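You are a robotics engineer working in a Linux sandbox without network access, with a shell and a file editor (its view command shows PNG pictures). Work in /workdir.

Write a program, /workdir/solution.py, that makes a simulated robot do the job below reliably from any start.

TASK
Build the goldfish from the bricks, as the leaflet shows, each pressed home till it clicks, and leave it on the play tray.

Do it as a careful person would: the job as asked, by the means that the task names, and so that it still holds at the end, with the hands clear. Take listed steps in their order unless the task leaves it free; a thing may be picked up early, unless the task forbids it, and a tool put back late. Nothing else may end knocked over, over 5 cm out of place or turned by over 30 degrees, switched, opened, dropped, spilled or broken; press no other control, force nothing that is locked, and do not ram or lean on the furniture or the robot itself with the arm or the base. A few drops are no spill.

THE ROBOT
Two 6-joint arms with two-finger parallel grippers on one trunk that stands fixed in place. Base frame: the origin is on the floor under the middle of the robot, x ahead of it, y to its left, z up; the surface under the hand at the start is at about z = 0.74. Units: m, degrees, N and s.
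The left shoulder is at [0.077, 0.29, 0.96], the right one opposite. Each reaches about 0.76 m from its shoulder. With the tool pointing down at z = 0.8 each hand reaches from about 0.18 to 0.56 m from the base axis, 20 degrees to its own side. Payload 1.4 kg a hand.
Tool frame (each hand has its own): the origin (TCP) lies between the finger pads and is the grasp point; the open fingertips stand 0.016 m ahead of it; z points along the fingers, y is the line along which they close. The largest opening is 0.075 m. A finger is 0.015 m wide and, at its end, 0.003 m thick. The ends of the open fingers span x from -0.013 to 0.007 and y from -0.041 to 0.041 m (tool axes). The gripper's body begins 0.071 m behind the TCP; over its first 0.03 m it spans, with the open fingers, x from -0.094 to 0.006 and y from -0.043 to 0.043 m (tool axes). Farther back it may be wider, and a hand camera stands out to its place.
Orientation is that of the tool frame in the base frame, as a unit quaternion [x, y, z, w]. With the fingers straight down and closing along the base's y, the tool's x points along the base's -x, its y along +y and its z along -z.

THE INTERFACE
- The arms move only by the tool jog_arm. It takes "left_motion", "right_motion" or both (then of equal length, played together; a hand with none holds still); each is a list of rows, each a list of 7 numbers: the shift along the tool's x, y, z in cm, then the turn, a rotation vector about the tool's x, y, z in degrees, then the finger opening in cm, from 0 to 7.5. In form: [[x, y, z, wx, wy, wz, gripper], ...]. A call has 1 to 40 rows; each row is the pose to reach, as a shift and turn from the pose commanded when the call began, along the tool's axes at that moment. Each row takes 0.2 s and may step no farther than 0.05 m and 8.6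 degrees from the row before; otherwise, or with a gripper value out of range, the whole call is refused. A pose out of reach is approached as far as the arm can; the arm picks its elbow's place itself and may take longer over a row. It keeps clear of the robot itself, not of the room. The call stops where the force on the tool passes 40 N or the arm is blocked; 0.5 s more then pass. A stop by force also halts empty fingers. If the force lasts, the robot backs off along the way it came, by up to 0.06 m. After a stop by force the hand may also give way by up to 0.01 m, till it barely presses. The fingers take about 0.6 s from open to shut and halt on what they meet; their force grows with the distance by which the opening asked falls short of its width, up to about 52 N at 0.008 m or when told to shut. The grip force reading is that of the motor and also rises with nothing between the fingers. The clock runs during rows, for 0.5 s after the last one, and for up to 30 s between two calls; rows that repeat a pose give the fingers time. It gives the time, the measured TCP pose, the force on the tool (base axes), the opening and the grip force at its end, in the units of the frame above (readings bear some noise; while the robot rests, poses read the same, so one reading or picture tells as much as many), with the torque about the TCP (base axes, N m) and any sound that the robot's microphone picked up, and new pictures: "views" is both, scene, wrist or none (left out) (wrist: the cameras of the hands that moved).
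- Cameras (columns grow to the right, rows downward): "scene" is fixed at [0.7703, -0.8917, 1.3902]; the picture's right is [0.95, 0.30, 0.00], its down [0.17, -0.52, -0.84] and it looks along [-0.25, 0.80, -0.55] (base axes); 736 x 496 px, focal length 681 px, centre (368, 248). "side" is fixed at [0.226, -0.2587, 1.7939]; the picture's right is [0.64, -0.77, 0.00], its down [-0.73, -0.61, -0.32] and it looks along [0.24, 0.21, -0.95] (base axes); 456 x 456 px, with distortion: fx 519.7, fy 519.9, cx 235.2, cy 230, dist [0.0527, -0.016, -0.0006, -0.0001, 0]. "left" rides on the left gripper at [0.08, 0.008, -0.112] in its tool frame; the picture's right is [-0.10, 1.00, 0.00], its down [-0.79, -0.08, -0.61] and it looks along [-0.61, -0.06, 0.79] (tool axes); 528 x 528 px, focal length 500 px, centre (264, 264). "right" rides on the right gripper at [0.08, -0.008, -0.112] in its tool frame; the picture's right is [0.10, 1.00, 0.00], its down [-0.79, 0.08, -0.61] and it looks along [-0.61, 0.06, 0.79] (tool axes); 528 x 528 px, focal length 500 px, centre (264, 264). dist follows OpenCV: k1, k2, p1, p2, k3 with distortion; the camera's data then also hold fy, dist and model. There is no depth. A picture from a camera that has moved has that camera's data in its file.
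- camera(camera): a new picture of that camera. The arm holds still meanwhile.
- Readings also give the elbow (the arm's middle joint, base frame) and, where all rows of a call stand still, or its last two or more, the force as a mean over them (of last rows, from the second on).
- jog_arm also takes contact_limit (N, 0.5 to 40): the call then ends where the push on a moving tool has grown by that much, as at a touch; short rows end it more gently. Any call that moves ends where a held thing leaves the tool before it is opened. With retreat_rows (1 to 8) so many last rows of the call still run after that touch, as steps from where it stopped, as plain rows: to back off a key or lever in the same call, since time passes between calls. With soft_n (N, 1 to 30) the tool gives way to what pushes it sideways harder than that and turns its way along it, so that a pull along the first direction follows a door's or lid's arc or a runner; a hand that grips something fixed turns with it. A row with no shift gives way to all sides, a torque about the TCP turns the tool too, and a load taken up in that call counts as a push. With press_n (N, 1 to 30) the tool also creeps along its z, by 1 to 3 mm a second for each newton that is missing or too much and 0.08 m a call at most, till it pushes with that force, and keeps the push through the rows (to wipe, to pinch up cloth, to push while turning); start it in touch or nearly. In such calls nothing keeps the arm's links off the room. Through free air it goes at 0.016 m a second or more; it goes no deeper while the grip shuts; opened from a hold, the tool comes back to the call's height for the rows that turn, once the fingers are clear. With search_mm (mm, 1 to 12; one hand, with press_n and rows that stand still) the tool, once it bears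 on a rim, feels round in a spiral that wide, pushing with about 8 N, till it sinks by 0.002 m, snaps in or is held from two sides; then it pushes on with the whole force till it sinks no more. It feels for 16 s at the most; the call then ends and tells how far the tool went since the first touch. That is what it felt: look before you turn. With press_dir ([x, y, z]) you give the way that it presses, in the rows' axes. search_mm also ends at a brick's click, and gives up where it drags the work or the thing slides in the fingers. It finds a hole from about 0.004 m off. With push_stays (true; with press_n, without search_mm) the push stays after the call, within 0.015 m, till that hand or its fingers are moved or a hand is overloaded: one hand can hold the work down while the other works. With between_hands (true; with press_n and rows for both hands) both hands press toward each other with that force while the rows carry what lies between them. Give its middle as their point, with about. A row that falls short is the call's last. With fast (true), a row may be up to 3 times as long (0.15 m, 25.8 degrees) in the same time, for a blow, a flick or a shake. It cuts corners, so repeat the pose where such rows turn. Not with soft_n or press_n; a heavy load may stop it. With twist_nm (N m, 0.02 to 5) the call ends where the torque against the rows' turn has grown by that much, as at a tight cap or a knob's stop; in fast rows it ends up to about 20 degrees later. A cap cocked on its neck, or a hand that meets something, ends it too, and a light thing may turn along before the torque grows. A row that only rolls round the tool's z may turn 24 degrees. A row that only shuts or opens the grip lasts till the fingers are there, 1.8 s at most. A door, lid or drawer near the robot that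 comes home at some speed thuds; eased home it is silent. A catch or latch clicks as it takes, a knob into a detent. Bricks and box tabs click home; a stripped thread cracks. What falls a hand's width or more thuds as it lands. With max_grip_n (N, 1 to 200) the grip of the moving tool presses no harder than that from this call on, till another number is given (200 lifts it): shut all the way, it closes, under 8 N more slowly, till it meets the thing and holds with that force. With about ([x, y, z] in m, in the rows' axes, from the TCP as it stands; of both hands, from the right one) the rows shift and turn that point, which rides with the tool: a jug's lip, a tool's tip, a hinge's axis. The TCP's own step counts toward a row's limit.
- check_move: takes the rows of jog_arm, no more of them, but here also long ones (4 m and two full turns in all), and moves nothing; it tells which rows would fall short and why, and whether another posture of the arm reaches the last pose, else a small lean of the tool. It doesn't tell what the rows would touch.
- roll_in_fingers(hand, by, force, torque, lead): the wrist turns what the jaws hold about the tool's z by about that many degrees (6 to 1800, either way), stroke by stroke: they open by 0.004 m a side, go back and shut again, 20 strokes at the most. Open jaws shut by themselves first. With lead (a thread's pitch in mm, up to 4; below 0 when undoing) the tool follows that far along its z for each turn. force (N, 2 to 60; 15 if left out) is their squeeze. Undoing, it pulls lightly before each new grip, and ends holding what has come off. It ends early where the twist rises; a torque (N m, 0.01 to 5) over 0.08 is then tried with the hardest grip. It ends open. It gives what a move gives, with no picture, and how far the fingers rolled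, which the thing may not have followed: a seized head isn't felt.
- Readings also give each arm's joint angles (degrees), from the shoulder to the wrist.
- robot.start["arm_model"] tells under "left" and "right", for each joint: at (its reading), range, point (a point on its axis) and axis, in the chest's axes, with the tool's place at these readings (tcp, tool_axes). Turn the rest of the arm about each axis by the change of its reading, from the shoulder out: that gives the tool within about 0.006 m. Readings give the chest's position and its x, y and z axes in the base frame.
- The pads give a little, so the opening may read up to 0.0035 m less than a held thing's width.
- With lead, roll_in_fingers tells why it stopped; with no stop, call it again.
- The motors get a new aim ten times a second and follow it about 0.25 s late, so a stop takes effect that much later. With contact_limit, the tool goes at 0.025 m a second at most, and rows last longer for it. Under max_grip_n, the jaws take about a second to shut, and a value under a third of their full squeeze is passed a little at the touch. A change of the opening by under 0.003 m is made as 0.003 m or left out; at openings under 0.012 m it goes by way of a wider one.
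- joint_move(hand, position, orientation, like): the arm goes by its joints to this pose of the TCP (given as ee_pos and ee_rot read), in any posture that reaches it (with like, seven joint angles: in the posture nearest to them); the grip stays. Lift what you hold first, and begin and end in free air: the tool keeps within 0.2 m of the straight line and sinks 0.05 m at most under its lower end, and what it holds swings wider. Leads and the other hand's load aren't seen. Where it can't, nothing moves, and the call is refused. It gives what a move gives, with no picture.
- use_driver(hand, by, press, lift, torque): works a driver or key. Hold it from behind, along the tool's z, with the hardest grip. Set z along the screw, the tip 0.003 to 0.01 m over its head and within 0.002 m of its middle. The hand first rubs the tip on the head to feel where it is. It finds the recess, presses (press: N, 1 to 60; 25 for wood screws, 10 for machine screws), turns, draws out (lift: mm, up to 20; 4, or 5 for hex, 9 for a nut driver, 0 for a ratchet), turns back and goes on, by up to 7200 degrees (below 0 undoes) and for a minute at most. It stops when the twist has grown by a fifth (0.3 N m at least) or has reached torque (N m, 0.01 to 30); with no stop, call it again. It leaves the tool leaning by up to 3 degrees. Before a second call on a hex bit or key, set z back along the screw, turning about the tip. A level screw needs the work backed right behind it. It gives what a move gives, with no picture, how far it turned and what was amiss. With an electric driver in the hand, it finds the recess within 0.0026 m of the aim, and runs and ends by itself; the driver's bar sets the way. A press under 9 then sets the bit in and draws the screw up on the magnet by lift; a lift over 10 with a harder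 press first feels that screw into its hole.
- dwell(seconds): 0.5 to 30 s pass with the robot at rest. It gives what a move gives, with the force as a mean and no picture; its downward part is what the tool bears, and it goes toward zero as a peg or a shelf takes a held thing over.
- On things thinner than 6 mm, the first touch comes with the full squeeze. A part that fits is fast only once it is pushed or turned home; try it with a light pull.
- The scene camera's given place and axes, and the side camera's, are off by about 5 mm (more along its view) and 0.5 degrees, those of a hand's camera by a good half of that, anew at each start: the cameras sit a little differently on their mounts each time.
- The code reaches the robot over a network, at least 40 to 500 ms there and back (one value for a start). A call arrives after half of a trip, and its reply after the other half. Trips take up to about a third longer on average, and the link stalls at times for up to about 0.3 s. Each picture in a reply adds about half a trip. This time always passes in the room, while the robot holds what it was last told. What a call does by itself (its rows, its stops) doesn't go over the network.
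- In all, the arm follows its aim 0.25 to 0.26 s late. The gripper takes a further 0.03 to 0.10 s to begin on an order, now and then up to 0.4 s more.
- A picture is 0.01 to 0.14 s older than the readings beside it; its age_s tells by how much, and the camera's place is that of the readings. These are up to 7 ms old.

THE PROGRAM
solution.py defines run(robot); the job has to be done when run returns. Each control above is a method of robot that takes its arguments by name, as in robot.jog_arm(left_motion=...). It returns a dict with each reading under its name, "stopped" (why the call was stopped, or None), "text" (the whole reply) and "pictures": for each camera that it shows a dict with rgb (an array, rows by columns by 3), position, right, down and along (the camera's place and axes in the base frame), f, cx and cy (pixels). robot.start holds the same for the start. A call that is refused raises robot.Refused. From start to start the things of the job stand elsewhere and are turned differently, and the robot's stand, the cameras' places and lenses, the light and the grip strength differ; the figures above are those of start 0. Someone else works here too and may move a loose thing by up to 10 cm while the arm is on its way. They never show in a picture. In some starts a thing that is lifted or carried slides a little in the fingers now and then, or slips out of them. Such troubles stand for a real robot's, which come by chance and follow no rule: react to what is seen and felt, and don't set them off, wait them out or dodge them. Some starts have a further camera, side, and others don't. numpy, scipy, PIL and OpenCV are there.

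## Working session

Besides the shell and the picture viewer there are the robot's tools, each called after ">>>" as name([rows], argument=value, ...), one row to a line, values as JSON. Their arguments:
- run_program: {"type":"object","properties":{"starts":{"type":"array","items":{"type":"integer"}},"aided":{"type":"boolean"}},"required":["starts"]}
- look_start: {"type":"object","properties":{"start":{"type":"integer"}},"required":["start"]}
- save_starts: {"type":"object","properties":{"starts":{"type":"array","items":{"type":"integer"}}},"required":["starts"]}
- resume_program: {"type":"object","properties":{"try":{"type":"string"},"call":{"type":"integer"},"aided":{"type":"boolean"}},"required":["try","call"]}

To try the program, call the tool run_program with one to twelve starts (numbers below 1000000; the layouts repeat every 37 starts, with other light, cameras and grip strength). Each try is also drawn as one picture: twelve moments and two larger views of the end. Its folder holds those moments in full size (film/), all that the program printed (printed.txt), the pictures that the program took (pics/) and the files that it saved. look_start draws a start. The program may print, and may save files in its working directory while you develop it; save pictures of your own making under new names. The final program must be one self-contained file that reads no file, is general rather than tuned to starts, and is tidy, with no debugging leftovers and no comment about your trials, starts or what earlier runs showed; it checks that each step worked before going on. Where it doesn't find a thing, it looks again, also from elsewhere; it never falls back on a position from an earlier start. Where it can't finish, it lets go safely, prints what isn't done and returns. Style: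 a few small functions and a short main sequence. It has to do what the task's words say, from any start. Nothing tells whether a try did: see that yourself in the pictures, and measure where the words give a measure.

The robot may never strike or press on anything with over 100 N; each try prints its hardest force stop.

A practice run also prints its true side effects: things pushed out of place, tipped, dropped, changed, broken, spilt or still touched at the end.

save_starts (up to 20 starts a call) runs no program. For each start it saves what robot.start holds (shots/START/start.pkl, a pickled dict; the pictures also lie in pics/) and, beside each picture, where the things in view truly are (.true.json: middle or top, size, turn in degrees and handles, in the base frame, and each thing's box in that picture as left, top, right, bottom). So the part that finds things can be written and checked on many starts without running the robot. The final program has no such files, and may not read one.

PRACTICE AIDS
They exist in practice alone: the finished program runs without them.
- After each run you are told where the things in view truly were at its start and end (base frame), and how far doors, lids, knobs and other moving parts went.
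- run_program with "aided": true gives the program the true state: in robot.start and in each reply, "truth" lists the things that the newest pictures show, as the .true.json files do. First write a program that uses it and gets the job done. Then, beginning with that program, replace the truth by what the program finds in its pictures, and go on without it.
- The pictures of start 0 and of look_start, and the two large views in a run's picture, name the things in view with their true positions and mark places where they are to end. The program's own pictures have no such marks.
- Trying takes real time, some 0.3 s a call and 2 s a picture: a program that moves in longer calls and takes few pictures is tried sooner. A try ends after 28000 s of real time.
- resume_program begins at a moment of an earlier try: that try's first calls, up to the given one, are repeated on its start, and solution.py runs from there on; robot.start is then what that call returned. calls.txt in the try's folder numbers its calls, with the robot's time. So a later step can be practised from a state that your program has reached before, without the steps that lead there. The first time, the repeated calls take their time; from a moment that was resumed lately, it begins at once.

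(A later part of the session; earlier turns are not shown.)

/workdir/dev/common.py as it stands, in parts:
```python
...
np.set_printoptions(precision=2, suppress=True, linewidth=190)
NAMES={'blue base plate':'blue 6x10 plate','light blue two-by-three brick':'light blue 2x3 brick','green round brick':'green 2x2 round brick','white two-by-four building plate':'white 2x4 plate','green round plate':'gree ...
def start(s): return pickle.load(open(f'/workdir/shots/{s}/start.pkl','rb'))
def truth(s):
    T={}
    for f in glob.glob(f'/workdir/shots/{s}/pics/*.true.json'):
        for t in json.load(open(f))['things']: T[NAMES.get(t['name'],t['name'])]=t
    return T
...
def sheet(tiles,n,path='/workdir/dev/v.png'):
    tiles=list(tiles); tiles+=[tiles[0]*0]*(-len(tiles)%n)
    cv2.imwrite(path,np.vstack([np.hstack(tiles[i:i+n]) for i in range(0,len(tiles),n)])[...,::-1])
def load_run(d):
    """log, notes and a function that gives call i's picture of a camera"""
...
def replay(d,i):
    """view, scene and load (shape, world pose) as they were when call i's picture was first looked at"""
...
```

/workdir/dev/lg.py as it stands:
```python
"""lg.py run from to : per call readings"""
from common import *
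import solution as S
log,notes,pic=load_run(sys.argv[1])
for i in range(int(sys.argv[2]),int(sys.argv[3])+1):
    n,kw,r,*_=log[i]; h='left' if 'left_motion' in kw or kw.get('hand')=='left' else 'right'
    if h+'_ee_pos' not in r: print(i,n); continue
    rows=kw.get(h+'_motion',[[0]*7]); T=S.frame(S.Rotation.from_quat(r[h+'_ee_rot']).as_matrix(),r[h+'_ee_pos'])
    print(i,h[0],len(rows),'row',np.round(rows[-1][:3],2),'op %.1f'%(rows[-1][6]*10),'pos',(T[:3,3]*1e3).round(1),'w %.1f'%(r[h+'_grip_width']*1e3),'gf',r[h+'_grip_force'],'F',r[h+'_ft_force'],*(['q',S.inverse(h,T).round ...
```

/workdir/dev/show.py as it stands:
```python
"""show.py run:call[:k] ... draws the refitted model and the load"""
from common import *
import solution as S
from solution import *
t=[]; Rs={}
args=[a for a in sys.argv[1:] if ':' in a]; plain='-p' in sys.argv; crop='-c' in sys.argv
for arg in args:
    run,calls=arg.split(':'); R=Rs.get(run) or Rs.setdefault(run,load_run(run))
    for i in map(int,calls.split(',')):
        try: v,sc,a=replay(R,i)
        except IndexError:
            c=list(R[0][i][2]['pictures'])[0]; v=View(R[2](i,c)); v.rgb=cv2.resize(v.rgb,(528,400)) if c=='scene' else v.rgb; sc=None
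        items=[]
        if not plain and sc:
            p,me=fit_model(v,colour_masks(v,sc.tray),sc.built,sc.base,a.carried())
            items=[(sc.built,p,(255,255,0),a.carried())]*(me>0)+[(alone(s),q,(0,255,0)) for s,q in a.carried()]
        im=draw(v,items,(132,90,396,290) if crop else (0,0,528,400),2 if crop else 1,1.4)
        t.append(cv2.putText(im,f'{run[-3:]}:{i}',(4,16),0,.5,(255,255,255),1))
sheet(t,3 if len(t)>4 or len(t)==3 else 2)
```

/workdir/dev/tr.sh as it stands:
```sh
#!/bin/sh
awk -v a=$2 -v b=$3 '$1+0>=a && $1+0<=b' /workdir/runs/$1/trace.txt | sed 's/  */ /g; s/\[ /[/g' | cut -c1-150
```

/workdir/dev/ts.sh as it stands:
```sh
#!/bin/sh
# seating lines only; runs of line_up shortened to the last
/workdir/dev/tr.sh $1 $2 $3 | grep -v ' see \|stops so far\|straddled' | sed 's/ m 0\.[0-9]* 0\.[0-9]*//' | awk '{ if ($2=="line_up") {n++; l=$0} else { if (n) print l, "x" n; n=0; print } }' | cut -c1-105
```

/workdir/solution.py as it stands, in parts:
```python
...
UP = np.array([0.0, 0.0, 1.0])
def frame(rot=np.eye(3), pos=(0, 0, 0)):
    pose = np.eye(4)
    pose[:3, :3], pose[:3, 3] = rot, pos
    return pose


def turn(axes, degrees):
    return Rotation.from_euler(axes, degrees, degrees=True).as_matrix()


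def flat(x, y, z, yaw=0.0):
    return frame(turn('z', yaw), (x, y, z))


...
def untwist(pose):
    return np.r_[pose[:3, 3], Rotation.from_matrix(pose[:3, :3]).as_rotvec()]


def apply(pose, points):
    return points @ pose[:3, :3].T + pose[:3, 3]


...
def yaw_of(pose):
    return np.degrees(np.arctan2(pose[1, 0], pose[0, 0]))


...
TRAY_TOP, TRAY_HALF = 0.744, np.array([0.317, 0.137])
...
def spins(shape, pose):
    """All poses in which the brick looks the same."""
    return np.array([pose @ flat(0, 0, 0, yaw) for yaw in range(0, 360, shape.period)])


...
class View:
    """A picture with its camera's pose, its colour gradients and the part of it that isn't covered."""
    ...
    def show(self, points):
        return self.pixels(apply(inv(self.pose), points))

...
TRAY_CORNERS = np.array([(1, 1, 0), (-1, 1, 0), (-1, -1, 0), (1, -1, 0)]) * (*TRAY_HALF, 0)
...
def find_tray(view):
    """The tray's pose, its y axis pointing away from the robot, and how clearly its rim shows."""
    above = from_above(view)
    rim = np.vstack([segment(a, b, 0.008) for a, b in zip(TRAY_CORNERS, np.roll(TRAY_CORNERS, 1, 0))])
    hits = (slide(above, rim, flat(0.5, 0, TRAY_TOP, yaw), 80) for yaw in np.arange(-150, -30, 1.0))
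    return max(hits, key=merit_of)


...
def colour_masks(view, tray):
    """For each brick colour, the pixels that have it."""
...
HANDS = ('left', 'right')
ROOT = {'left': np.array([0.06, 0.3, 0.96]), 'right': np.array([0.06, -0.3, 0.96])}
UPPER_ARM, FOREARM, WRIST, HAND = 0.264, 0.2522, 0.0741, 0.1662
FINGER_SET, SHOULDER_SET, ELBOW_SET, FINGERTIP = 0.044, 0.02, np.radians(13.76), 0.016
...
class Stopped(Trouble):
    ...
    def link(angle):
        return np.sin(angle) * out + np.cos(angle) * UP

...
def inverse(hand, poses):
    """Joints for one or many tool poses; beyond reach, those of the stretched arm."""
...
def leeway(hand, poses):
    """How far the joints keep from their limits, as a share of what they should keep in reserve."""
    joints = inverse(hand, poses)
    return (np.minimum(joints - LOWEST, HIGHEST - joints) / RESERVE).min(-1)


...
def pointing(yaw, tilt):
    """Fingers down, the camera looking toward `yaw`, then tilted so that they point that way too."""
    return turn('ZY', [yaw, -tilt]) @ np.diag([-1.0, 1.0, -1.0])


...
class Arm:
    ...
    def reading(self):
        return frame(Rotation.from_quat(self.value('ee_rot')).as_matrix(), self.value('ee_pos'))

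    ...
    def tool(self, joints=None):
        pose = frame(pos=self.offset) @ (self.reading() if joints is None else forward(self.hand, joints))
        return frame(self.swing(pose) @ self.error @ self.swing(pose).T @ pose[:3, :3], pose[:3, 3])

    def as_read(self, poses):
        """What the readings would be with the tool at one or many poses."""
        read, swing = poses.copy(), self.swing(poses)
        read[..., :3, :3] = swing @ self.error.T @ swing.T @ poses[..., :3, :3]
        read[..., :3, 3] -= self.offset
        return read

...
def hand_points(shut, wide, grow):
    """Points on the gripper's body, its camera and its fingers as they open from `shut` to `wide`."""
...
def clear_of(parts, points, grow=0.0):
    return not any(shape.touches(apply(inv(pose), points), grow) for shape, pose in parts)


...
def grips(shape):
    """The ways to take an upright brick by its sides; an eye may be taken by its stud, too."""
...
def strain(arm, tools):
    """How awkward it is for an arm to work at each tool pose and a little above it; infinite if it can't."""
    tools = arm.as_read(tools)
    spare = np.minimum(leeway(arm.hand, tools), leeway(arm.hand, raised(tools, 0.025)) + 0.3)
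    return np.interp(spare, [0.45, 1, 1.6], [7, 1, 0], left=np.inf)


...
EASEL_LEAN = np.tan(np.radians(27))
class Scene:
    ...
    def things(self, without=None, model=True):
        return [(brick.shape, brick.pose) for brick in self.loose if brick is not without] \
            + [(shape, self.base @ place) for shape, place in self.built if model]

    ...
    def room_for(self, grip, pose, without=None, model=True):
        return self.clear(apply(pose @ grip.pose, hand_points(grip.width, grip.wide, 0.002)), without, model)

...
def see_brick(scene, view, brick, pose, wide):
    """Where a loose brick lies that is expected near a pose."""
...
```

```bash
cd /workdir/dev && ./ts.sh 017_start409 335 375 | cut -c1-95;  ./ts.sh 017_start413 88 125 | cut -c1-95; python show.py -c 017_start409:343,344,352 017_start413:102,103,110
```

```text
335 load [1. -3.75 -0.2 -0.36 -0.74 0. ] 0.67
335 held [-0.66 0.18 2.31 1.2 -1.57 -4.41] 0.67 0.0144
336 level right [0.22 0.14 -1.33] [-0.11 -5.36 -0.62] [476.4 -35.7 744. -78.1 0. ]
336 finish [-1.01 -1.65 31.2 31.2 -0.16 1.72] d 0.12 F 0.3
337 load [2.72 -0.22 1.92 -1.8 0.62 -0. ] 0.59
337 come_ne [-4.8 -0.09 10.4 10.4 0.18 2.17] d 0.12 F 1.6
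337 attempt aim 0.0 away [-0.2 -0.98 0. ] side -1 q [24. 54. 58. 66. 24. -83.]
338 draw_in [0.26 -0.51 2.62 2.62 1.07 0.82] d 0.12 F 3.4
339 press_h [0.31 -0.45 2.6 2.6 -0.12 0.57] d 0.12 F 13.4
340 press_h [0.29 -0.43 2.59 2.58 -0.18 0.48] d 0.12 F 17.6
341 press_h [0.31 -0.46 2.59 2.59 -0.1 0.5 ] d 0.12 F 20.2
342 press_h [0.33 -0.48 2.58 2.58 -0.1 0.43] d 0.12 F 24.0
344 draw_in [0.1 -0.28 2.56 2.56 -0.09 0.25] d 0.12 F 2.8
345 press_h [0.1 -0.29 2.62 2.61 -0.18 0.33] d 0.12 F 22.2
346 press_h [0.16 -0.32 2.6 2.6 -0.12 0.23] d 0.12 F 25.9
347 press_h [0.19 -0.31 2.64 2.64 -0.14 0.27] d 0.12 F 24.8
348 press_h [0.2 -0.34 2.6 2.6 -0.12 0.2 ] d 0.12 F 25.8
350 draw_in [2.29 -0.36 2.59 2.59 -0.03 0.17] d 0.12 F 2.5
351 back_of [1.21 -1.24 10.63 10.62 -0.01 0.61] d -1.06 F -1.6
352 come_ne [-3.95 -2.16 7.31 7.32 -0.67 1.99] d -1.06 F 0.3
352 attempt aim 0.0 away [-0.21 -0.98 0. ] side -1 q [24. 54. 59. 65. 23. -82.]
353 line_up [-4.31 -0.22 7.24 7.25 -0.79 2.32] d -1.06 F -0.7 x1
354 draw_in [0.59 -0.35 3.19 3.19 0.16 0.61] d -1.06 F 3.6
355 press_h [0.66 -0.34 3.19 3.2 -0.04 0.5 ] d -1.06 F 24.4
357 draw_in [0.69 -0.34 3.27 3.26 -0.2 0.61] d -1.06 F 2.1
358 draw_in [1.24 -0.38 3.23 3.23 -0.29 0.56] d -1.06 F 5.0
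359 back_of [-1.17 -1.32 8.98 8.99 -0.36 1.14] d -2.23 F -0.8
360 come_ne [-4.35 -2.95 7.96 7.96 0.39 0.41] d -2.23 F 0.2
360 attempt aim 0.0 away [-0.21 -0.98 -0. ] side -1 q [24. 53. 60. 65. 23. -82.]
362 line_up [-2.49 -0.15 6.84 6.85 0.39 1.18] d -2.23 F 0.1 x2
363 draw_in [-2.2 -0.21 4.02 4.01 0.18 1. ] d -2.23 F 7.5
364 draw_in [1.07 -0.78 4.04 4.03 0. 0.95] d -2.23 F 1.0
365 back_of [-1.6 -0.73 9.42 9.42 -0.08 0.8 ] d -2.2 F -1.0
366 come_ne [-2.86 -3.28 8.74 8.74 0.34 0.24] d -2.2 F 0.1
366 attempt aim 0.4 away [-0.21 -0.98 -0. ] side -1 q [24. 53. 59. 65. 23. -82.]
368 line_up [-4.63 0.44 9.81 9.81 -0.45 1.76] d -2.2 F 1.2 x2
369 draw_in [-2.72 -0.15 4.13 4.14 -0.57 2.02] d -2.2 F 5.3
370 draw_in [-2.55 -0.09 4.19 4.19 -0.86 2.85] d -2.17 F 1.4
371 draw_in [1.14 -0.43 3.81 3.81 -0.22 1.12] d -1.97 F 3.2
372 back_of [-0.22 -0.43 10.5 10.5 -0.15 1.55] d -1.97 F -0.8
373 come_ne [-2.85 -2.97 6.74 6.75 0.52 0.21] d -1.97 F 0.0
373 attempt aim -0.4 away [-0.21 -0.98 0. ] side -1 q [24. 54. 58. 65. 23. -82.]
88 DONE 3 unclicked 0 merit 0.58 clock 222.1 real 411
88 STEP 4 white 2x4 plate
88 take white 2x4 plate right yaw -180 tilt 16 tip [8. -0. 2.85] at [525.1 -259.6 744. -92.5 0.
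94 load [0.75 -1.19 0.36 0.92 -0.32 -0.02] 0.5
94 held [0.87 0.13 -0.43 0.43 -1. 0.04] 0.5 0.0307
95 level right [2.61 1.16 0.11] [-0.58 -6.47 -1.95] [518.6 -27.9 744. -94.9 0. ]
95 finish [2.77 -3.48 26.54 26.46 -0.64 0.27] d -0.42 F 0.7
96 come_ne [-4.71 -2.51 9.46 9.33 -0.03 0.49] d -0.42 F 0.7
96 attempt aim 0.0 away [-0.57 -0.82 -0. ] side -1 q [30. 64. 47. 58. 12. -54.]
100 line_up [-0.49 -0.18 14.6 14.34 0.01 0.84] d -0.42 F 1.1 x4
101 load [0.55 0. 0.68 0.11 0.6 0.25] 0.49
101 draw_in [-0.44 -0.25 6.11 5.72 0.27 1.4 ] d -0.42 F 5.7
102 draw_in [-0.45 -0.28 6.09 5.7 0.29 1.34] d -0.42 F 3.5
103 draw_in [2.02 -0.42 6.15 5.7 0.26 1.56] d -0.42 F 2.2
104 back_of [1.4 -0.82 12.86 12.43 0.18 1.47] d -0.98 F -0.3
105 come_ne [-4.75 -4.55 9.33 9.2 -0.39 0.45] d -0.98 F 0.3
105 attempt aim 0.0 away [-0.58 -0.82 -0. ] side -1 q [30. 65. 46. 60. 11. -54.]
109 line_up [-4.33 0.07 9.7 9.39 -0.14 1.27] d -0.98 F 1.3 x4
110 draw_in [-0.78 -0.07 7.11 6.77 -0.16 1.31] d -0.98 F 4.2
111 back_of [-0.14 -0.15 13.2 12.84 -0.19 1.34] d -0.98 F -0.9
112 come_ne [-8.39 -3.21 5.72 5.45 0.26 0.97] d -0.98 F 1.8
112 attempt aim 0.0 away [-0.57 -0.82 -0. ] side -1 q [30. 65. 46. 60. 11. -54.]
120 line_up [-1.63 -0.08 8.06 7.68 0.02 1.27] d -0.98 F 0.0 x8
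121 draw_in [-0.95 -0.07 6.4 5.94 0.19 1.52] d -0.98 F 4.9
122 back_of [2.9 -0.31 19.15 18.55 0.06 1.94] d -0.98 F -0.4
123 come_ne [-2.98 -4.07 12.93 12.91 -0.01 0.15] d -0.98 F 1.3
123 attempt aim 0.4 away [-0.57 -0.82 -0. ] side -1 q [30. 65. 45. 60. 11. -54.]Traceback (most recent call last):
  File "/workdir/dev/show.py", line 10, in <module>
    try: v,sc,a=replay(R,i)
                ~~~~~~^^^^^
  File "/workdir/dev/common.py", line 29, in replay
    st=[n for n in notes if n[0]==i and n[1]=='view'][0][2]; h=st['hand']; A=st['arms'][h]
       ~~~~~~~~~~~~~~~~~~~~~~~~~~~~~~~~~~~~~~~~~~~~~~^^^
IndexError: list index out of range

During handling of the above exception, another exception occurred:

Traceback (most recent call last):
  File "/workdir/dev/show.py", line 12, in <module>
    c=list(R[0][i][2]['pictures'])[0]; v=View(R[2](i,c)); v.rgb=cv2.resize(v.rgb,(528,400)) if c=='scene' else v.rgb; sc=None
      ~~~~~~~~~~~~~~~~~~~~~~~~~~~~^^^
IndexError: list index out of range
```

View /workdir/dev/v.png

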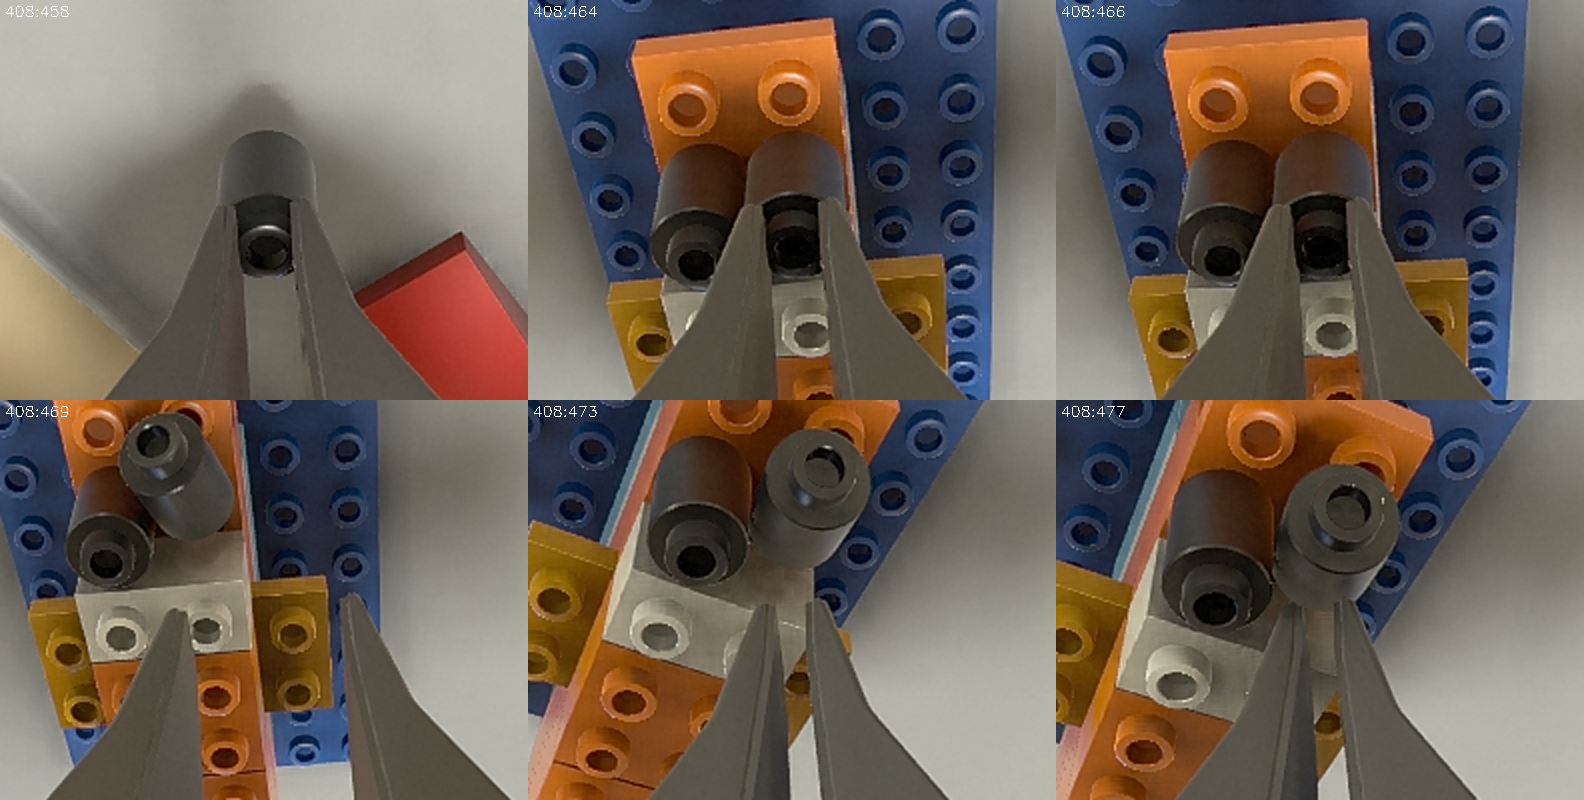

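```bash
cd /workdir/dev && ./ts.sh 017_start413 124 222 | grep -v "attempt\|come_ne\|line_up\|back_of" | cut -c1-95; python show.py -c 017_start413:101,103,110,121 && python lg.py 017_start413 100 103 && python lg.py 017_start413 109 110
```

```text
129 draw_in [-1.13 0.8 6.34 5.97 0.28 1.25] d -0.98 F 6.4
134 draw_in [-3.93 -0.5 6.33 6.11 0.04 1.07] d -1.53 F 5.1
144 draw_in [-1.84 0.89 6.78 6.38 0.1 1.41] d -1.65 F 2.5
153 draw_in [-1.04 -0.8 6.74 6.37 0.17 1.21] d -1.69 F 3.3
154 TROUBLE in add_brick the white 2x4 plate didn't go onto its studs
154 RECOVER
156 find_model [526. -34.8 745.7 -96.3 0.6] 0.52
156 level right [2.09 1.48 0.1 ] [-0.58 -6.47 -2.46] [525.8 -36.3 744. -96.3 0. ]
156 put_down [529.4 -248.3 744. -90. 0. ]
157 load [-0.3 0.09 -0.11 0.3 0.54 -0.32] 0.48
161 find_model [519.2 -29.5 743.5 -94.5 0.6] 0.56
167 plate [508.1 -50.3 744.3 -86.4 0.6]
167 STEP 4 white 2x4 plate
167 take white 2x4 plate right yaw -180 tilt 9 tip [8. -0. 2.14] at [526.5 -248.8 744. -90. 0. 
171 load [-0.43 0.65 0.62 0.54 -0.31 0.05] 0.51
171 held [-1.42 0.1 -0.51 0.28 -1.11 -0.01] 0.51 0.0307
173 level right [2.49 1.34 0.11] [-0.58 -6.47 -2.31] [508.6 -51.1 744. -86.6 0. ]
174 finish [2.36 -4. 30.43 30.17 -0.17 0.95] d -0.31 F 0.1
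178 draw_in [-1.76 0.05 5.58 5.26 -0.01 1.09] d -0.31 F 5.1
183 draw_in [1.12 -0.24 6.82 6.45 -0.07 1.2 ] d -1.12 F 3.8
201 draw_in [-2.58 0.33 6.32 5.91 -0.23 1.31] d -1.06 F 7.4
206 draw_in [-2.57 -0.35 6.67 6.34 0.04 1.05] d -1.75 F 6.3
212 draw_in [1.5 0.87 6.88 6.45 0.12 1.5 ] d -1.75 F 6.5
216 draw_in [-0.65 -1.63 4.98 4.85 0.18 0.46] d -1.75 F 7.0
218 finish [-0.65 -1.54 4.96 4.81 0.17 0.44] d -1.67 F -0.3
219 heard: click
219 press_h [-0.59 -1.44 1.83 1.79 -0.04 0.25] d -1.67 F 21.2
222 find_model [509.2 -47.5 745. -86.9 0.1] 0.54
222 DONE 4 unclicked 0 merit 0.54 clock 494.5 real 1031
222 STEP 5 orange 2x4 brick
222 take orange 2x4 brick right yaw -270 tilt 16 tip [0. 0. 8.65] at [465.8 -253.1 744. -94.6 0
100 r 5 row [0.39 0.05 0.94] op 0.0 pos [518.6 -35.  803.8] w 30.7 gf 51.5 F [0.2, -0.1, 1.1] P
101 r 6 row [1.13 0.7  1.42] op 0.0 pos [518.1 -34.8 794.7] w 30.7 gf 51.4 F [-0.1, -0.3, 5.7] P
102 r 5 row [-0.54 -0.63 -0.18] op 0.0 pos [518.6 -35.3 794.7] w 30.7 gf 51.5 F [-4.9, -2.8, 3.5] P
103 r 5 row [-0.19 -0.37 -0.07] op 0.0 pos [520.7 -34.1 795.1] w 30.7 gf 50.8 F [-2.0, -1.2, 2.2] P
109 r 5 row [0.75 0.26 1.08] op 0.0 pos [515.1 -35.5 798.7] w 30.7 gf 50.6 F [0.5, 0.4, 1.3] P
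110 r 6 row [0.7  0.22 1.72] op 0.0 pos [517.6 -32.7 795.5] w 30.7 gf 50.8 F [1.3, -0.5, 4.2] P
```

View /workdir/dev/v.png

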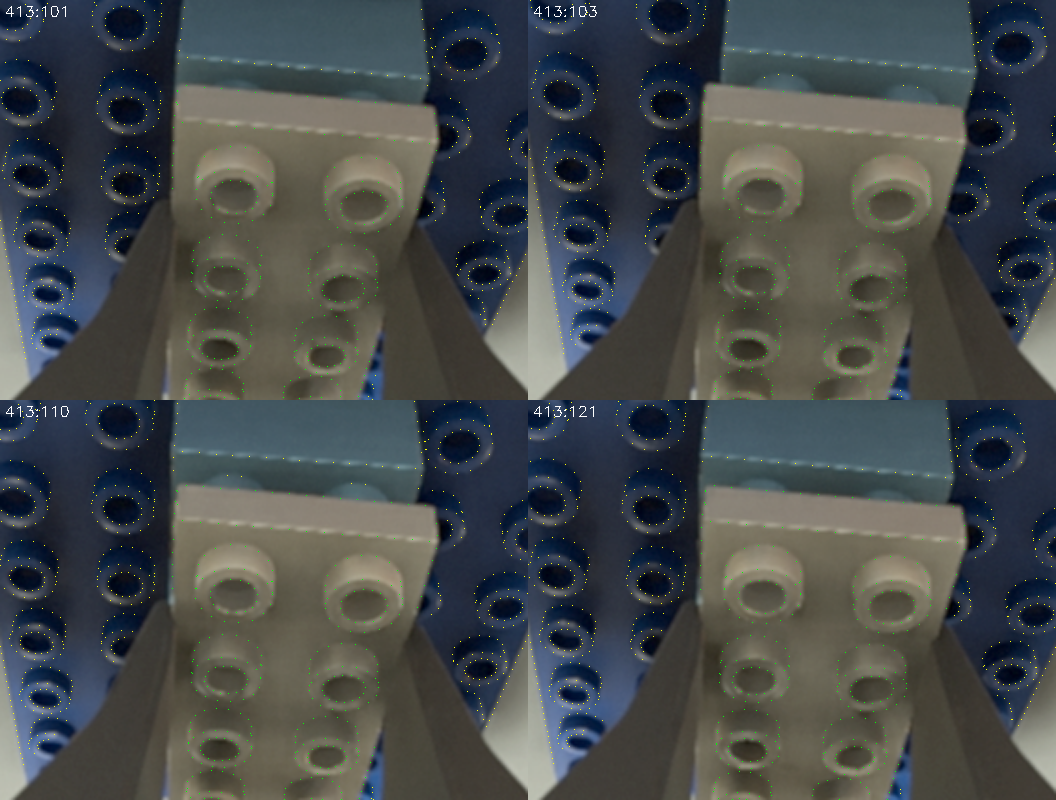

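```bash
cd /workdir/dev && cat > e33.py <<'EOF'
from common import *
from solution import *
t=[]
for r in ('017_start427','017_start430'):
    R=load_run(r); v=View(R[2](5,'scene')); tray,c=find_tray(v); im=v.rgb.copy()
    cv2.polylines(im,[v.show(apply(tray,TRAY_CORNERS)).astype(np.int32)],True,(255,0,0),1); t.append(im)
    m=colour_masks(v,tray); print(c,{k:int(x.sum()) for k,x in m.items()}, list(R[0][0][2]['pictures']))
sheet(t,2)
EOF
python e33.py
```

```text
0.43155744434457965 {'red': 704, 'orange': 30269, 'yellow': 453, 'green': 98, 'light blue': 446, 'blue': 939, 'white': 17513, 'black': 23772} ['scene', 'right', 'left', 'side']
0.5290638071245852 {'red': 494, 'orange': 45337, 'yellow': 154, 'green': 32, 'light blue': 501, 'blue': 660, 'white': 12639, 'black': 19517} ['scene', 'right', 'left', 'side']
```

View /workdir/dev/v.png

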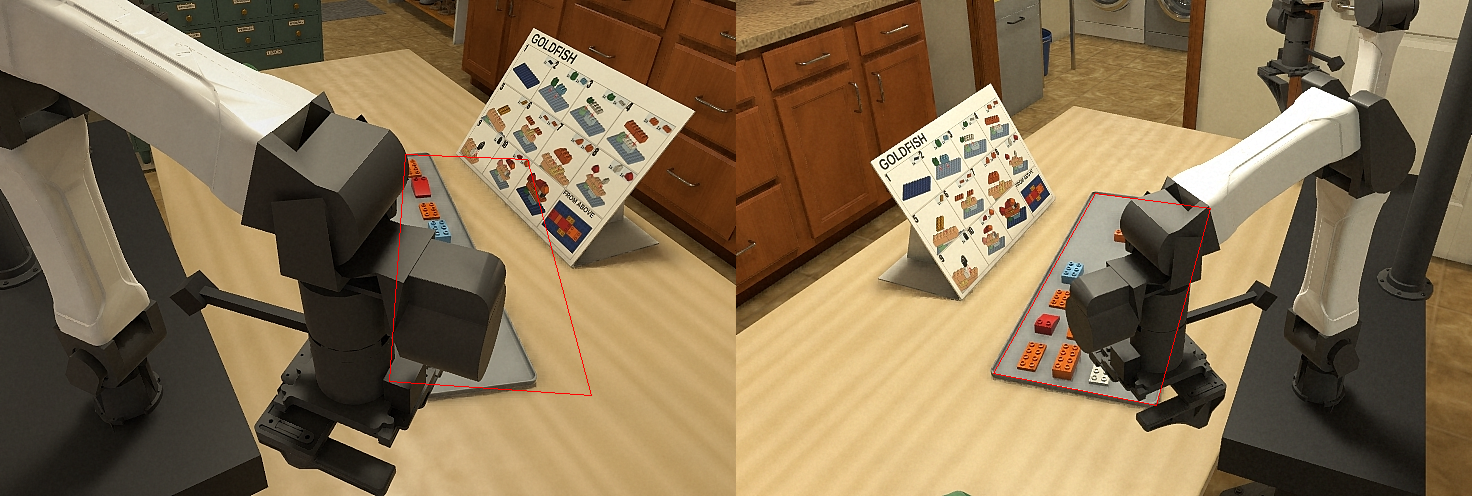

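```bash
cd /workdir/dev && cat > e34.py <<'EOF'
from common import *
from solution import *
def limbs(hand,pose):
    q=inverse(hand,pose); b,s,e,p=np.radians(q[:4]); out=np.array([np.cos(b),np.sin(b),0]); link=lambda a:np.sin(a)*out+np.cos(a)*UP
    sh=ROOT[hand]+SHOULDER_SET*out; el=sh+UPPER_ARM*link(s); wr=el+FOREARM*link(s+e-ELBOW_SET)
    return np.vstack([np.linspace(a,b,8) for a,b in ((sh,el),(el,wr),(wr,pose[:3,3]))])
for s in range(37):
    st=start(s); v=View(st['pictures']['scene']); T=truth(s); t=T['play tray']; tray=flat(*t['top'],t['yaw']); eye=v.pose[:3,3]
    pts=apply(tray,np.mgrid[-1:1:13j,-1:1:7j,0:1].reshape(3,-1).T*(*TRAY_HALF,0)); rays=pts-eye; rays/=norm(rays,axis=1)[:,None]
    out=''
    for hand,sg in (('left',1),('right',-1)):
        if sg*eye[1]<0: continue
        for b in (0,25,50,75,100,125):
            pose=frame(pointing(sg*b,0),ROOT[hand]+turn('z',sg*b)@(0.23,0,0)); L=limbs(hand,pose)-eye
            d=norm(np.cross(L[:,None],rays),axis=2).min(0); out+=f'{(d<.06).mean():5.2f}'
    print(s,eye.round(2),'side' in st['pictures'],out,[np.round(st[h+'_ee_pos'],2).tolist() for h in HANDS])
print(leeway('left',frame(pointing(50,0),ROOT['left']+turn('z',50)@(0.23,0,0))),[leeway('left',frame(pointing(50,0),ROOT['left']+turn('z',50)@(r,0,0))).round(1) for r in (.13,.15,.17,.2)])
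EOF
python e34.py
```

```text
0 [ 0.77 -0.89  1.39] True  0.00 0.00 0.00 0.00 0.00 0.00 [[0.31, 0.14, 0.96], [0.31, -0.54, 0.96]]
1 [ 0.43 -0.8   1.42] True  0.00 0.00 0.00 0.00 0.00 0.00 [[0.25, 0.48, 1.0], [0.27, -0.45, 1.01]]
2 [0.94 0.63 1.4 ] True  0.00 0.00 0.00 0.00 0.00 0.00 [[0.28, 0.43, 0.99], [0.24, -0.49, 1.0]]
3 [1.19 0.42 1.39] True  0.00 0.00 0.00 0.00 0.00 0.00 [[0.31, 0.54, 0.96], [0.31, -0.13, 1.0]]
4 [ 0.27 -0.55  1.67] True  0.19 0.08 0.00 0.00 0.00 0.00 [[0.25, 0.48, 1.02], [0.27, -0.44, 0.98]]
5 [ 1.24 -0.17  1.42] True  0.00 0.00 0.00 0.00 0.00 0.00 [[0.27, 0.45, 0.98], [0.36, -0.17, 0.96]]
6 [-0.04  0.3   1.68] True  0.25 0.04 0.00 0.00 0.00 0.00 [[0.27, 0.45, 0.99], [0.31, -0.54, 0.96]]
7 [ 0.23 -0.45  1.66] True  0.20 0.01 0.00 0.00 0.00 0.00 [[0.32, 0.24, 1.01], [0.29, -0.41, 0.95]]
8 [ 0.25 -0.52  1.66] True  0.21 0.03 0.00 0.00 0.00 0.00 [[0.3, 0.26, 0.99], [0.3, -0.4, 0.95]]
9 [ 0.2  -0.51  1.65] True  0.31 0.11 0.00 0.00 0.00 0.00 [[0.31, 0.24, 1.02], [0.29, -0.43, 1.01]]
10 [ 0.15 -0.57  1.59] True  0.53 0.22 0.00 0.00 0.00 0.00 [[0.24, 0.49, 1.01], [0.28, -0.44, 0.96]]
11 [ 0.52 -0.64  1.56] True  0.00 0.00 0.00 0.00 0.00 0.00 [[0.33, 0.31, 0.96], [0.3, -0.4, 0.95]]
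12 [ 0.08 -0.48  1.68] True  0.43 0.21 0.00 0.00 0.00 0.00 [[0.25, 0.48, 0.99], [0.28, -0.44, 0.95]]
13 [0.35 0.68 1.61] True  0.04 0.00 0.00 0.00 0.00 0.00 [[0.26, 0.47, 1.0], [0.27, -0.45, 0.98]]
14 [1.17 0.14 1.51] True  0.00 0.00 0.00 0.00 0.00 0.00 [[0.33, 0.22, 0.96], [0.35, -0.49, 0.96]]
15 [0.29 0.69 1.62] True  0.22 0.09 0.00 0.00 0.00 0.00 [[0.25, 0.47, 0.98], [0.27, -0.45, 0.95]]
16 [ 1.03 -0.52  1.42] True  0.00 0.00 0.00 0.00 0.00 0.00 [[0.3, 0.25, 1.03], [0.29, -0.41, 0.95]]
17 [0.25 0.68 1.58] True  0.42 0.25 0.00 0.00 0.00 0.00 [[0.25, 0.47, 0.96], [0.27, -0.46, 0.95]]
18 [0.78 0.79 1.38] True  0.00 0.00 0.00 0.00 0.00 0.00 [[0.28, 0.44, 1.01], [0.34, -0.21, 0.96]]
19 [0.25 0.52 1.64] True  0.24 0.09 0.00 0.00 0.00 0.00 [[0.28, 0.44, 0.98], [0.37, -0.22, 0.96]]
20 [0.31 0.62 1.62] True  0.15 0.00 0.00 0.00 0.00 0.00 [[0.27, 0.45, 1.01], [0.34, -0.2, 0.96]]
21 [0.26 0.51 1.66] True  0.18 0.00 0.00 0.00 0.00 0.00 [[0.29, 0.42, 0.95], [0.34, -0.2, 0.96]]
22 [0.33 0.78 1.44] True  0.10 0.16 0.00 0.00 0.00 0.00 [[0.31, 0.12, 0.96], [0.26, -0.46, 0.96]]
23 [ 1.04 -0.35  1.6 ] True  0.00 0.00 0.00 0.00 0.00 0.00 [[0.35, 0.18, 0.96], [0.35, -0.48, 0.96]]
24 [ 0.27 -0.69  1.59] True  0.23 0.13 0.00 0.00 0.00 0.00 [[0.31, 0.13, 0.96], [0.25, -0.48, 0.98]]
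25 [0.29 0.69 1.59] True  0.22 0.11 0.00 0.00 0.00 0.00 [[0.24, 0.48, 0.98], [0.28, -0.44, 0.99]]
26 [ 0.08 -0.43  1.62] True  0.36 0.05 0.00 0.00 0.00 0.00 [[0.32, 0.23, 0.99], [0.3, -0.41, 1.0]]
27 [0.34 0.53 1.68] True  0.11 0.02 0.00 0.00 0.00 0.00 [[0.28, 0.43, 0.95], [0.23, -0.5, 1.01]]
28 [ 0.53 -0.7   1.53] True  0.00 0.00 0.00 0.00 0.00 0.00 [[0.31, 0.13, 0.96], [0.27, -0.45, 0.98]]
29 [ 0.34 -0.71  1.38] True  0.05 0.04 0.00 0.00 0.00 0.00 [[0.24, 0.49, 1.0], [0.32, -0.09, 0.96]]
30 [ 1.16 -0.01  1.49] True  0.00 0.00 0.00 0.00 0.00 0.00 [[0.27, 0.19, 1.02], [0.28, -0.44, 0.95]]
31 [ 0.32 -0.63  1.62] True  0.20 0.11 0.00 0.00 0.00 0.00 [[0.26, 0.46, 1.0], [0.26, -0.46, 0.99]]
32 [0.32 0.6  1.64] True  0.27 0.09 0.00 0.00 0.00 0.00 [[0.27, 0.45, 0.95], [0.29, -0.16, 0.98]]
33 [ 0.24 -0.52  1.66] True  0.26 0.01 0.00 0.00 0.00 0.00 [[0.28, 0.57, 0.96], [0.29, -0.42, 1.0]]
34 [ 0.75 -0.67  1.46] True  0.00 0.00 0.00 0.00 0.00 0.00 [[0.31, 0.25, 1.02], [0.3, -0.4, 0.95]]
35 [0.97 0.46 1.48] True  0.00 0.00 0.00 0.00 0.00 0.00 [[0.34, 0.2, 0.96], [0.28, -0.44, 0.95]]
36 [ 0.23 -0.55  1.63] True  0.23 0.10 0.00 0.00 0.00 0.00 [[0.36, 0.24, 0.96], [0.28, -0.45, 0.95]]
2.691423909511734 [np.float64(2.0), np.float64(2.2), np.float64(2.5), np.float64(2.6)]
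```

```bash
cd /workdir/dev && sed -i 's/^for s in range(37):/for s in [x for x in SHOTS if x>36]+sorted(glob.glob("..\/runs\/01[67]*")):/; s/    st=start(s); v=View(st\[.pictures.\]\[.scene.\]); T=truth(s);/    st=start(s) if isinstance(s,int) else pickle.load(open(s+"\/log.pkl","rb"))[0][0][2]; s=s if isinstance(s,int) else int(s.split("start")[1]); T=truth(s%37);/; s/eye=v.pose\[:3,3\]/eye=np.array(st["pictures"]["scene"]["position"])/; s/,\[np.round(st\[h+._ee_pos.\],2).tolist() for h in HANDS\])/)/' e34.py && python e34.py | grep -v "0.00 0.00 0.00 0.00$"
```

```text
370 [ 0.08 -0.49  1.62] True  0.46 0.41 0.03 0.00 0.00 0.00
427 [ 0.12 -0.75  1.37] True  0.32 0.62 0.73 0.04 0.00 0.00
430 [0.08 1.04 1.54] True  0.41 0.60 0.56 0.02 0.00 0.00
2.691423909511734 [np.float64(2.0), np.float64(2.2), np.float64(2.5), np.float64(2.6)]
```

```bash
cd /workdir/dev && grep "level\|noted" ../runs/017_start443/trace.txt | sed 's/  */ /g' | cut -c1-130 | head -12; cat > e35.py <<'EOF'
from common import *
from solution import *
R=load_run('017_start443'); i=[n[0] for n in R[1] if n[1]=='view' and n[0]<=31][-1]
v,sc,a=replay(R,i); b=[b for b in sc.loose if b.shape.colour=='light blue'][0]; print(b.pose[:3,3]*1e3,yaw_of(b.pose),apply(inv(sc.tray),b.pose[:3,3])*1e3,sc.tray[:3,3]*1e3)
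for arm in sc.arms:
  for src in spins(b.shape,b.pose):
    for g in grips(b.shape):
        T=src@g.pose; l=leeway(arm.hand,arm.as_read(T))
        if l>0.15:
            P=apply(T,hand_points(g.width,g.wide,.002)); _,be,h=apply(inv(sc.tray),P).T
            print(arm.hand,g.tilt,g.tip*1e3,round(g.width,3),'lee %.2f'%l,'strain',strain(arm,T),'room',sc.room_for(g,src,b),'h %.3f easel %.3f'%(h.min(),(be-h*EASEL_LEAN).max()-TRAY_HALF[1]),[s.name for s,p in sc.things(b) if not clear_of([(s,p)],P)])
    break
EOF
python e35.py; sed -i 's/^    break//' e35.py; python e35.py | tail -8
```

```text
6 level left [-1.3 -5.29 1.84] [0. 0. 5.41] [487.9 -5.6 744. 93. 0. ]
8 level right [-0.5 -3.04 -3.04] [0. 0. 3.47] [491.6 -9.1 744. 93. 0. ]
9 noted right 3 of 17 [('red 2x3 sloped brick', 0.66)]
10 noted right 9 of 17 [('red 2x3 sloped brick', 0.66), ('orange 2x3 plate', 0.52)]
11 noted right 13 of 17 []
12 noted right 14 of 17 []
14 noted left 17 of 17 [('orange 2x4 brick', 0.65)]
15 noted left 17 of 17 [('orange 2x4 brick', 0.65)]
21 level right [-1.19 -3.07 -3.02] [-1.86 1.75 -0.97] [481.6 -4.4 744. 93.3 0. ]
34 level right [ 0.47 -4.91 -3.08] [-1.86 1.75 3.52] [492.5 -17.7 744. 92.6 0. ]
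37 level right [ 0.49 -5.09 -3.08] [-1.86 1.75 2.31] [494. -19.7 744. 92.2 0. ]
48 level right [ 0.19 -4.93 -3.07] [-1.86 1.75 1.62] [493.6 -22.7 744. 91. 0. ]
[649.88  28.41 744.  ] 91.84069596296456 [-27.57  98.63   0.  ] [552.27  -2.59 744.  ]
[649.88  28.41 744.  ] 91.84069596296456 [-27.57  98.63   0.  ] [552.27  -2.59 744.  ]
```

```bash
cd /workdir/dev && cat > e36.py <<'EOF'
from common import *
from solution import *
import re
D={}
for d in sorted(glob.glob('../runs/017*')):
    s=int(d.split('start')[1]); R=load_run(d.split('/')[-1]); T=truth(s%37); L=open(d+'/trace.txt').read().split('\n'); seen=set()
    for k,l in enumerate(L):
        m=re.match(r'(\d+)\s+take (.*?) (left|right) yaw',l)
        if not m or m[2] in seen or m[2] not in T or 'black' in m[2] or m[2]=='orange 2x2 sloped brick' or 'round' in m[2]: continue
        seen.add(m[2]); nxt=[x for x in L[k+1:k+3] if ' see ' in x]
        if not nxt: continue
        i=int(nxt[0].split()[0]); v,sc,a=replay(R,i); b=[b for b in sc.loose if b.shape.name==m[2]][0]
        p=see_brick(sc,v,b,b.pose,True); t=T[m[2]]; true=min([flat(*t['centre'][:2],TRAY_TOP,t['yaw']+y) for y in (0,90,180,270)],key=lambda x:abs(yaw_of(inv(x)@p)))
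        if norm((true-p)[:3,3])>.035: continue
        D.setdefault((s,a.hand),[]).append((a.reading(),true@inv(p)@a.tool(),untwist(frame(a.error))[3:]))
pickle.dump(D,open('/tmp/D.pkl','wb'))
for k,x in D.items():
    print(k,'err',np.degrees(np.mean([e for *_,e in x],0)).round(1))
    for r,t,e in sorted(x,key=lambda x:-inverse(k[1],x[0])[2]):
        q=inverse(k[1],r); A=turn('z',q[0]).T
        if k[0] in (29,408,420,431): print('    q',q.round(),'dp',(A@(t-r)[:3,3]*1e3).round(),'dr',np.degrees(A@untwist(t@inv(r))[3:]).round(1))
EOF
timeout 550 python e36.py
```

```text
(29, 'left') err [1.5 0.  0.8]
    q [  1.  21. 120.  16.  -4.   7.] dp [-1. -1.  2.] dr [-0.3  0.1  0.2]
    q [ -3.  46.  79.  54. -11.  87.] dp [-0.  3.  1.] dr [0.8 0.  0.6]
    q [ -8.  47.  76.  56. -25.  88.] dp [-1.  5.  0.] dr [ 0.2 -0.2  0.6]
    q [-20.  63.  50.  37.   6. -14.] dp [-2. -2.  0.] dr [0.3 0.2 0.4]
    q [-3. 64. 46. 46. -3. -0.] dp [-2.  1.  1.] dr [ 0.4 -0.1  1.4]
    q [ -3.  63.  45.  72.  14. -91.] dp [ 1. -3.  1.] dr [-0.1 -0.7 -0.1]
    q [-29.  67.  43.  36.  14. -21.] dp [-2.  2. -1.] dr [0.3 0.  0.3]
(29, 'right') err [-2.1  0.5  0.2]
    q [ 16.  29. 108.  37.  17. -67.] dp [-1. -2.  1.] dr [-1.9 -0.1  0.4]
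    q [11. 43. 86. 42. -0. 15.] dp [-1.  2.  1.] dr [-1.7  0.2  0.5]
    q [  9.  55.  61.  60.  18. -79.] dp [-1. -2.  1.] dr [-1.9  0.1  0.7]
(408, 'left') err [-0.  -3.3 -2.3]
    q [-33.  47.  79.  52.  -8.  57.] dp [ 3. -3. -1.] dr [ 0.3 -3.2 -2.6]
    q [-2. 49. 72. 62. -9. 85.] dp [ 2. -1.  2.] dr [-0.8 -3.6 -2.4]
    q [ 2. 60. 53. 54.  0.  1.] dp [-2.  1.  3.] dr [-0.4 -3.4 -2.3]
    q [-42.  65.  45.  68.  -7.  49.] dp [ 3. -4. -2.] dr [ 0.4 -3.1 -2.5]
    q [-0. 75. 23. 62. -0.  2.] dp [ 3. -5. -4.] dr [-0.  -1.9 -2.9]
(408, 'right') err [-0.3 -1.3  0.9]
    q [ 19.  36.  98.  41.  15. -68.] dp [ 1. -0.  2.] dr [ 0.2 -2.   1. ]
    q [17. 42. 86. 38. -5. 18.] dp [-1.  0.  2.] dr [ 0.7 -1.   0.7]
    q [ 13.  61.  53.  64.  16. -76.] dp [ 2. -1.  1.] dr [ 0.3 -1.9  0.7]
    q [11. 65. 44. 49. -7. 16.] dp [-2. -1.  1.] dr [ 0.5 -0.3  1.4]
    q [ 19.  65.  44.  62.  21. -63.] dp [ 1. -3.  2.] dr [ 1.4 -1.6  1. ]
(409, 'right') err [ 0.7 -0.6 -1.3]
(409, 'left') err [-1.8  3.3  0.2]
(412, 'left') err [0.1 1.2 1.1]
(412, 'right') err [ 1.6  2.9 -2.8]
(413, 'right') err [2.4 1.2 0.1]
(413, 'left') err [-1.8  0.2 -2.4]
(415, 'left') err [-1.8 -1.1  1.1]
(415, 'right') err [-1.  -0.4 -1.8]
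(420, 'right') err [-2.   3.5 -2.9]
    q [ 6. 50. 73. 45.  2. -1.] dp [-2.  2. -0.] dr [-0.9  3.1 -3.1]
    q [ 31.  66.  49.  22. -14.  20.] dp [ -4.  -4. -10.] dr [ 0.7  2.7 -2.9]
    q [  8.  70.  33.  74.  11. -92.] dp [-10.  -5.  -2.] dr [-1.6  3.9 -3. ]
(420, 'left') err [ 0.4  0.8 -0.1]
    q [ -8.  19. 124.  14.   3.  -9.] dp [-1.  1. -0.] dr [-0.3  0.8 -0.7]
    q [ -6.  41.  88.  45. -16.  75.] dp [ 0.  3. -0.] dr [ 0.3  0.6 -0.2]
    q [-19.  49.  72.  54.  -9.  69.] dp [-2.  5.  1.] dr [-0.9 -0.2 -0.1]
    q [ -4.  56.  62.  58. -23.  80.] dp [-1. -0. -1.] dr [ 0.3  1.  -0.9]
    q [ -7.  60.  55.  42.   4. -11.] dp [-3.  2. -1.] dr [0.3 0.7 0.1]
    q [-25.  64.  50.  32.  16. -23.] dp [-3.  2. -2.] dr [ 0.2  1.  -0.4]
(425, 'left') err [ 1.9  0.6 -4.2]
(425, 'right') err [-1.2 -2.3  0.1]
(431, 'right') err [ 0.3 -2.9 -1.4]
    q [-6. 46. 80. 55. -9. 74.] dp [ 0. -2.  3.] dr [ 1.5 -3.4 -1.2]
    q [24. 64. 49. 34. -7.  9.] dp [-4.  5.  6.] dr [ 1.  -2.8 -0.2]
    q [ -3.  64.  47.  64.   2. -17.] dp [-1.  0.  2.] dr [ 0.7 -2.4 -0.9]
    q [ -1.  65.  44.  52.   7. -16.] dp [-3. -2.  5.] dr [ 0.7 -2.4 -1.7]
    q [ 56.  66.  39.  59. -16.  43.] dp [ 3.  6. -0.] dr [ 1.5 -2.6 -0.8]
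(431, 'left') err [0.3 1.2 1.4]
    q [-24.  42.  87.  44.  -7.  52.] dp [-2.  5. -1.] dr [-0.3  0.8  1. ]
    q [-14.  44.  82.  42. -21.  61.] dp [-3.  5.  1.] dr [0.2 1.3 1.7]
    q [-31.  50.  70.  52.  -7.  50.] dp [-4.  7.  0.] dr [-0.9  0.2  1.6]
    q [-11.  61.  52.  56. -22.  65.] dp [-2.  5. -0.] dr [-0.1  1.8  1.3]
    q [-32.  71.  37.  42.  23. -36.] dp [-3. -1. -4.] dr [-0.4  0.3  0.2]
```

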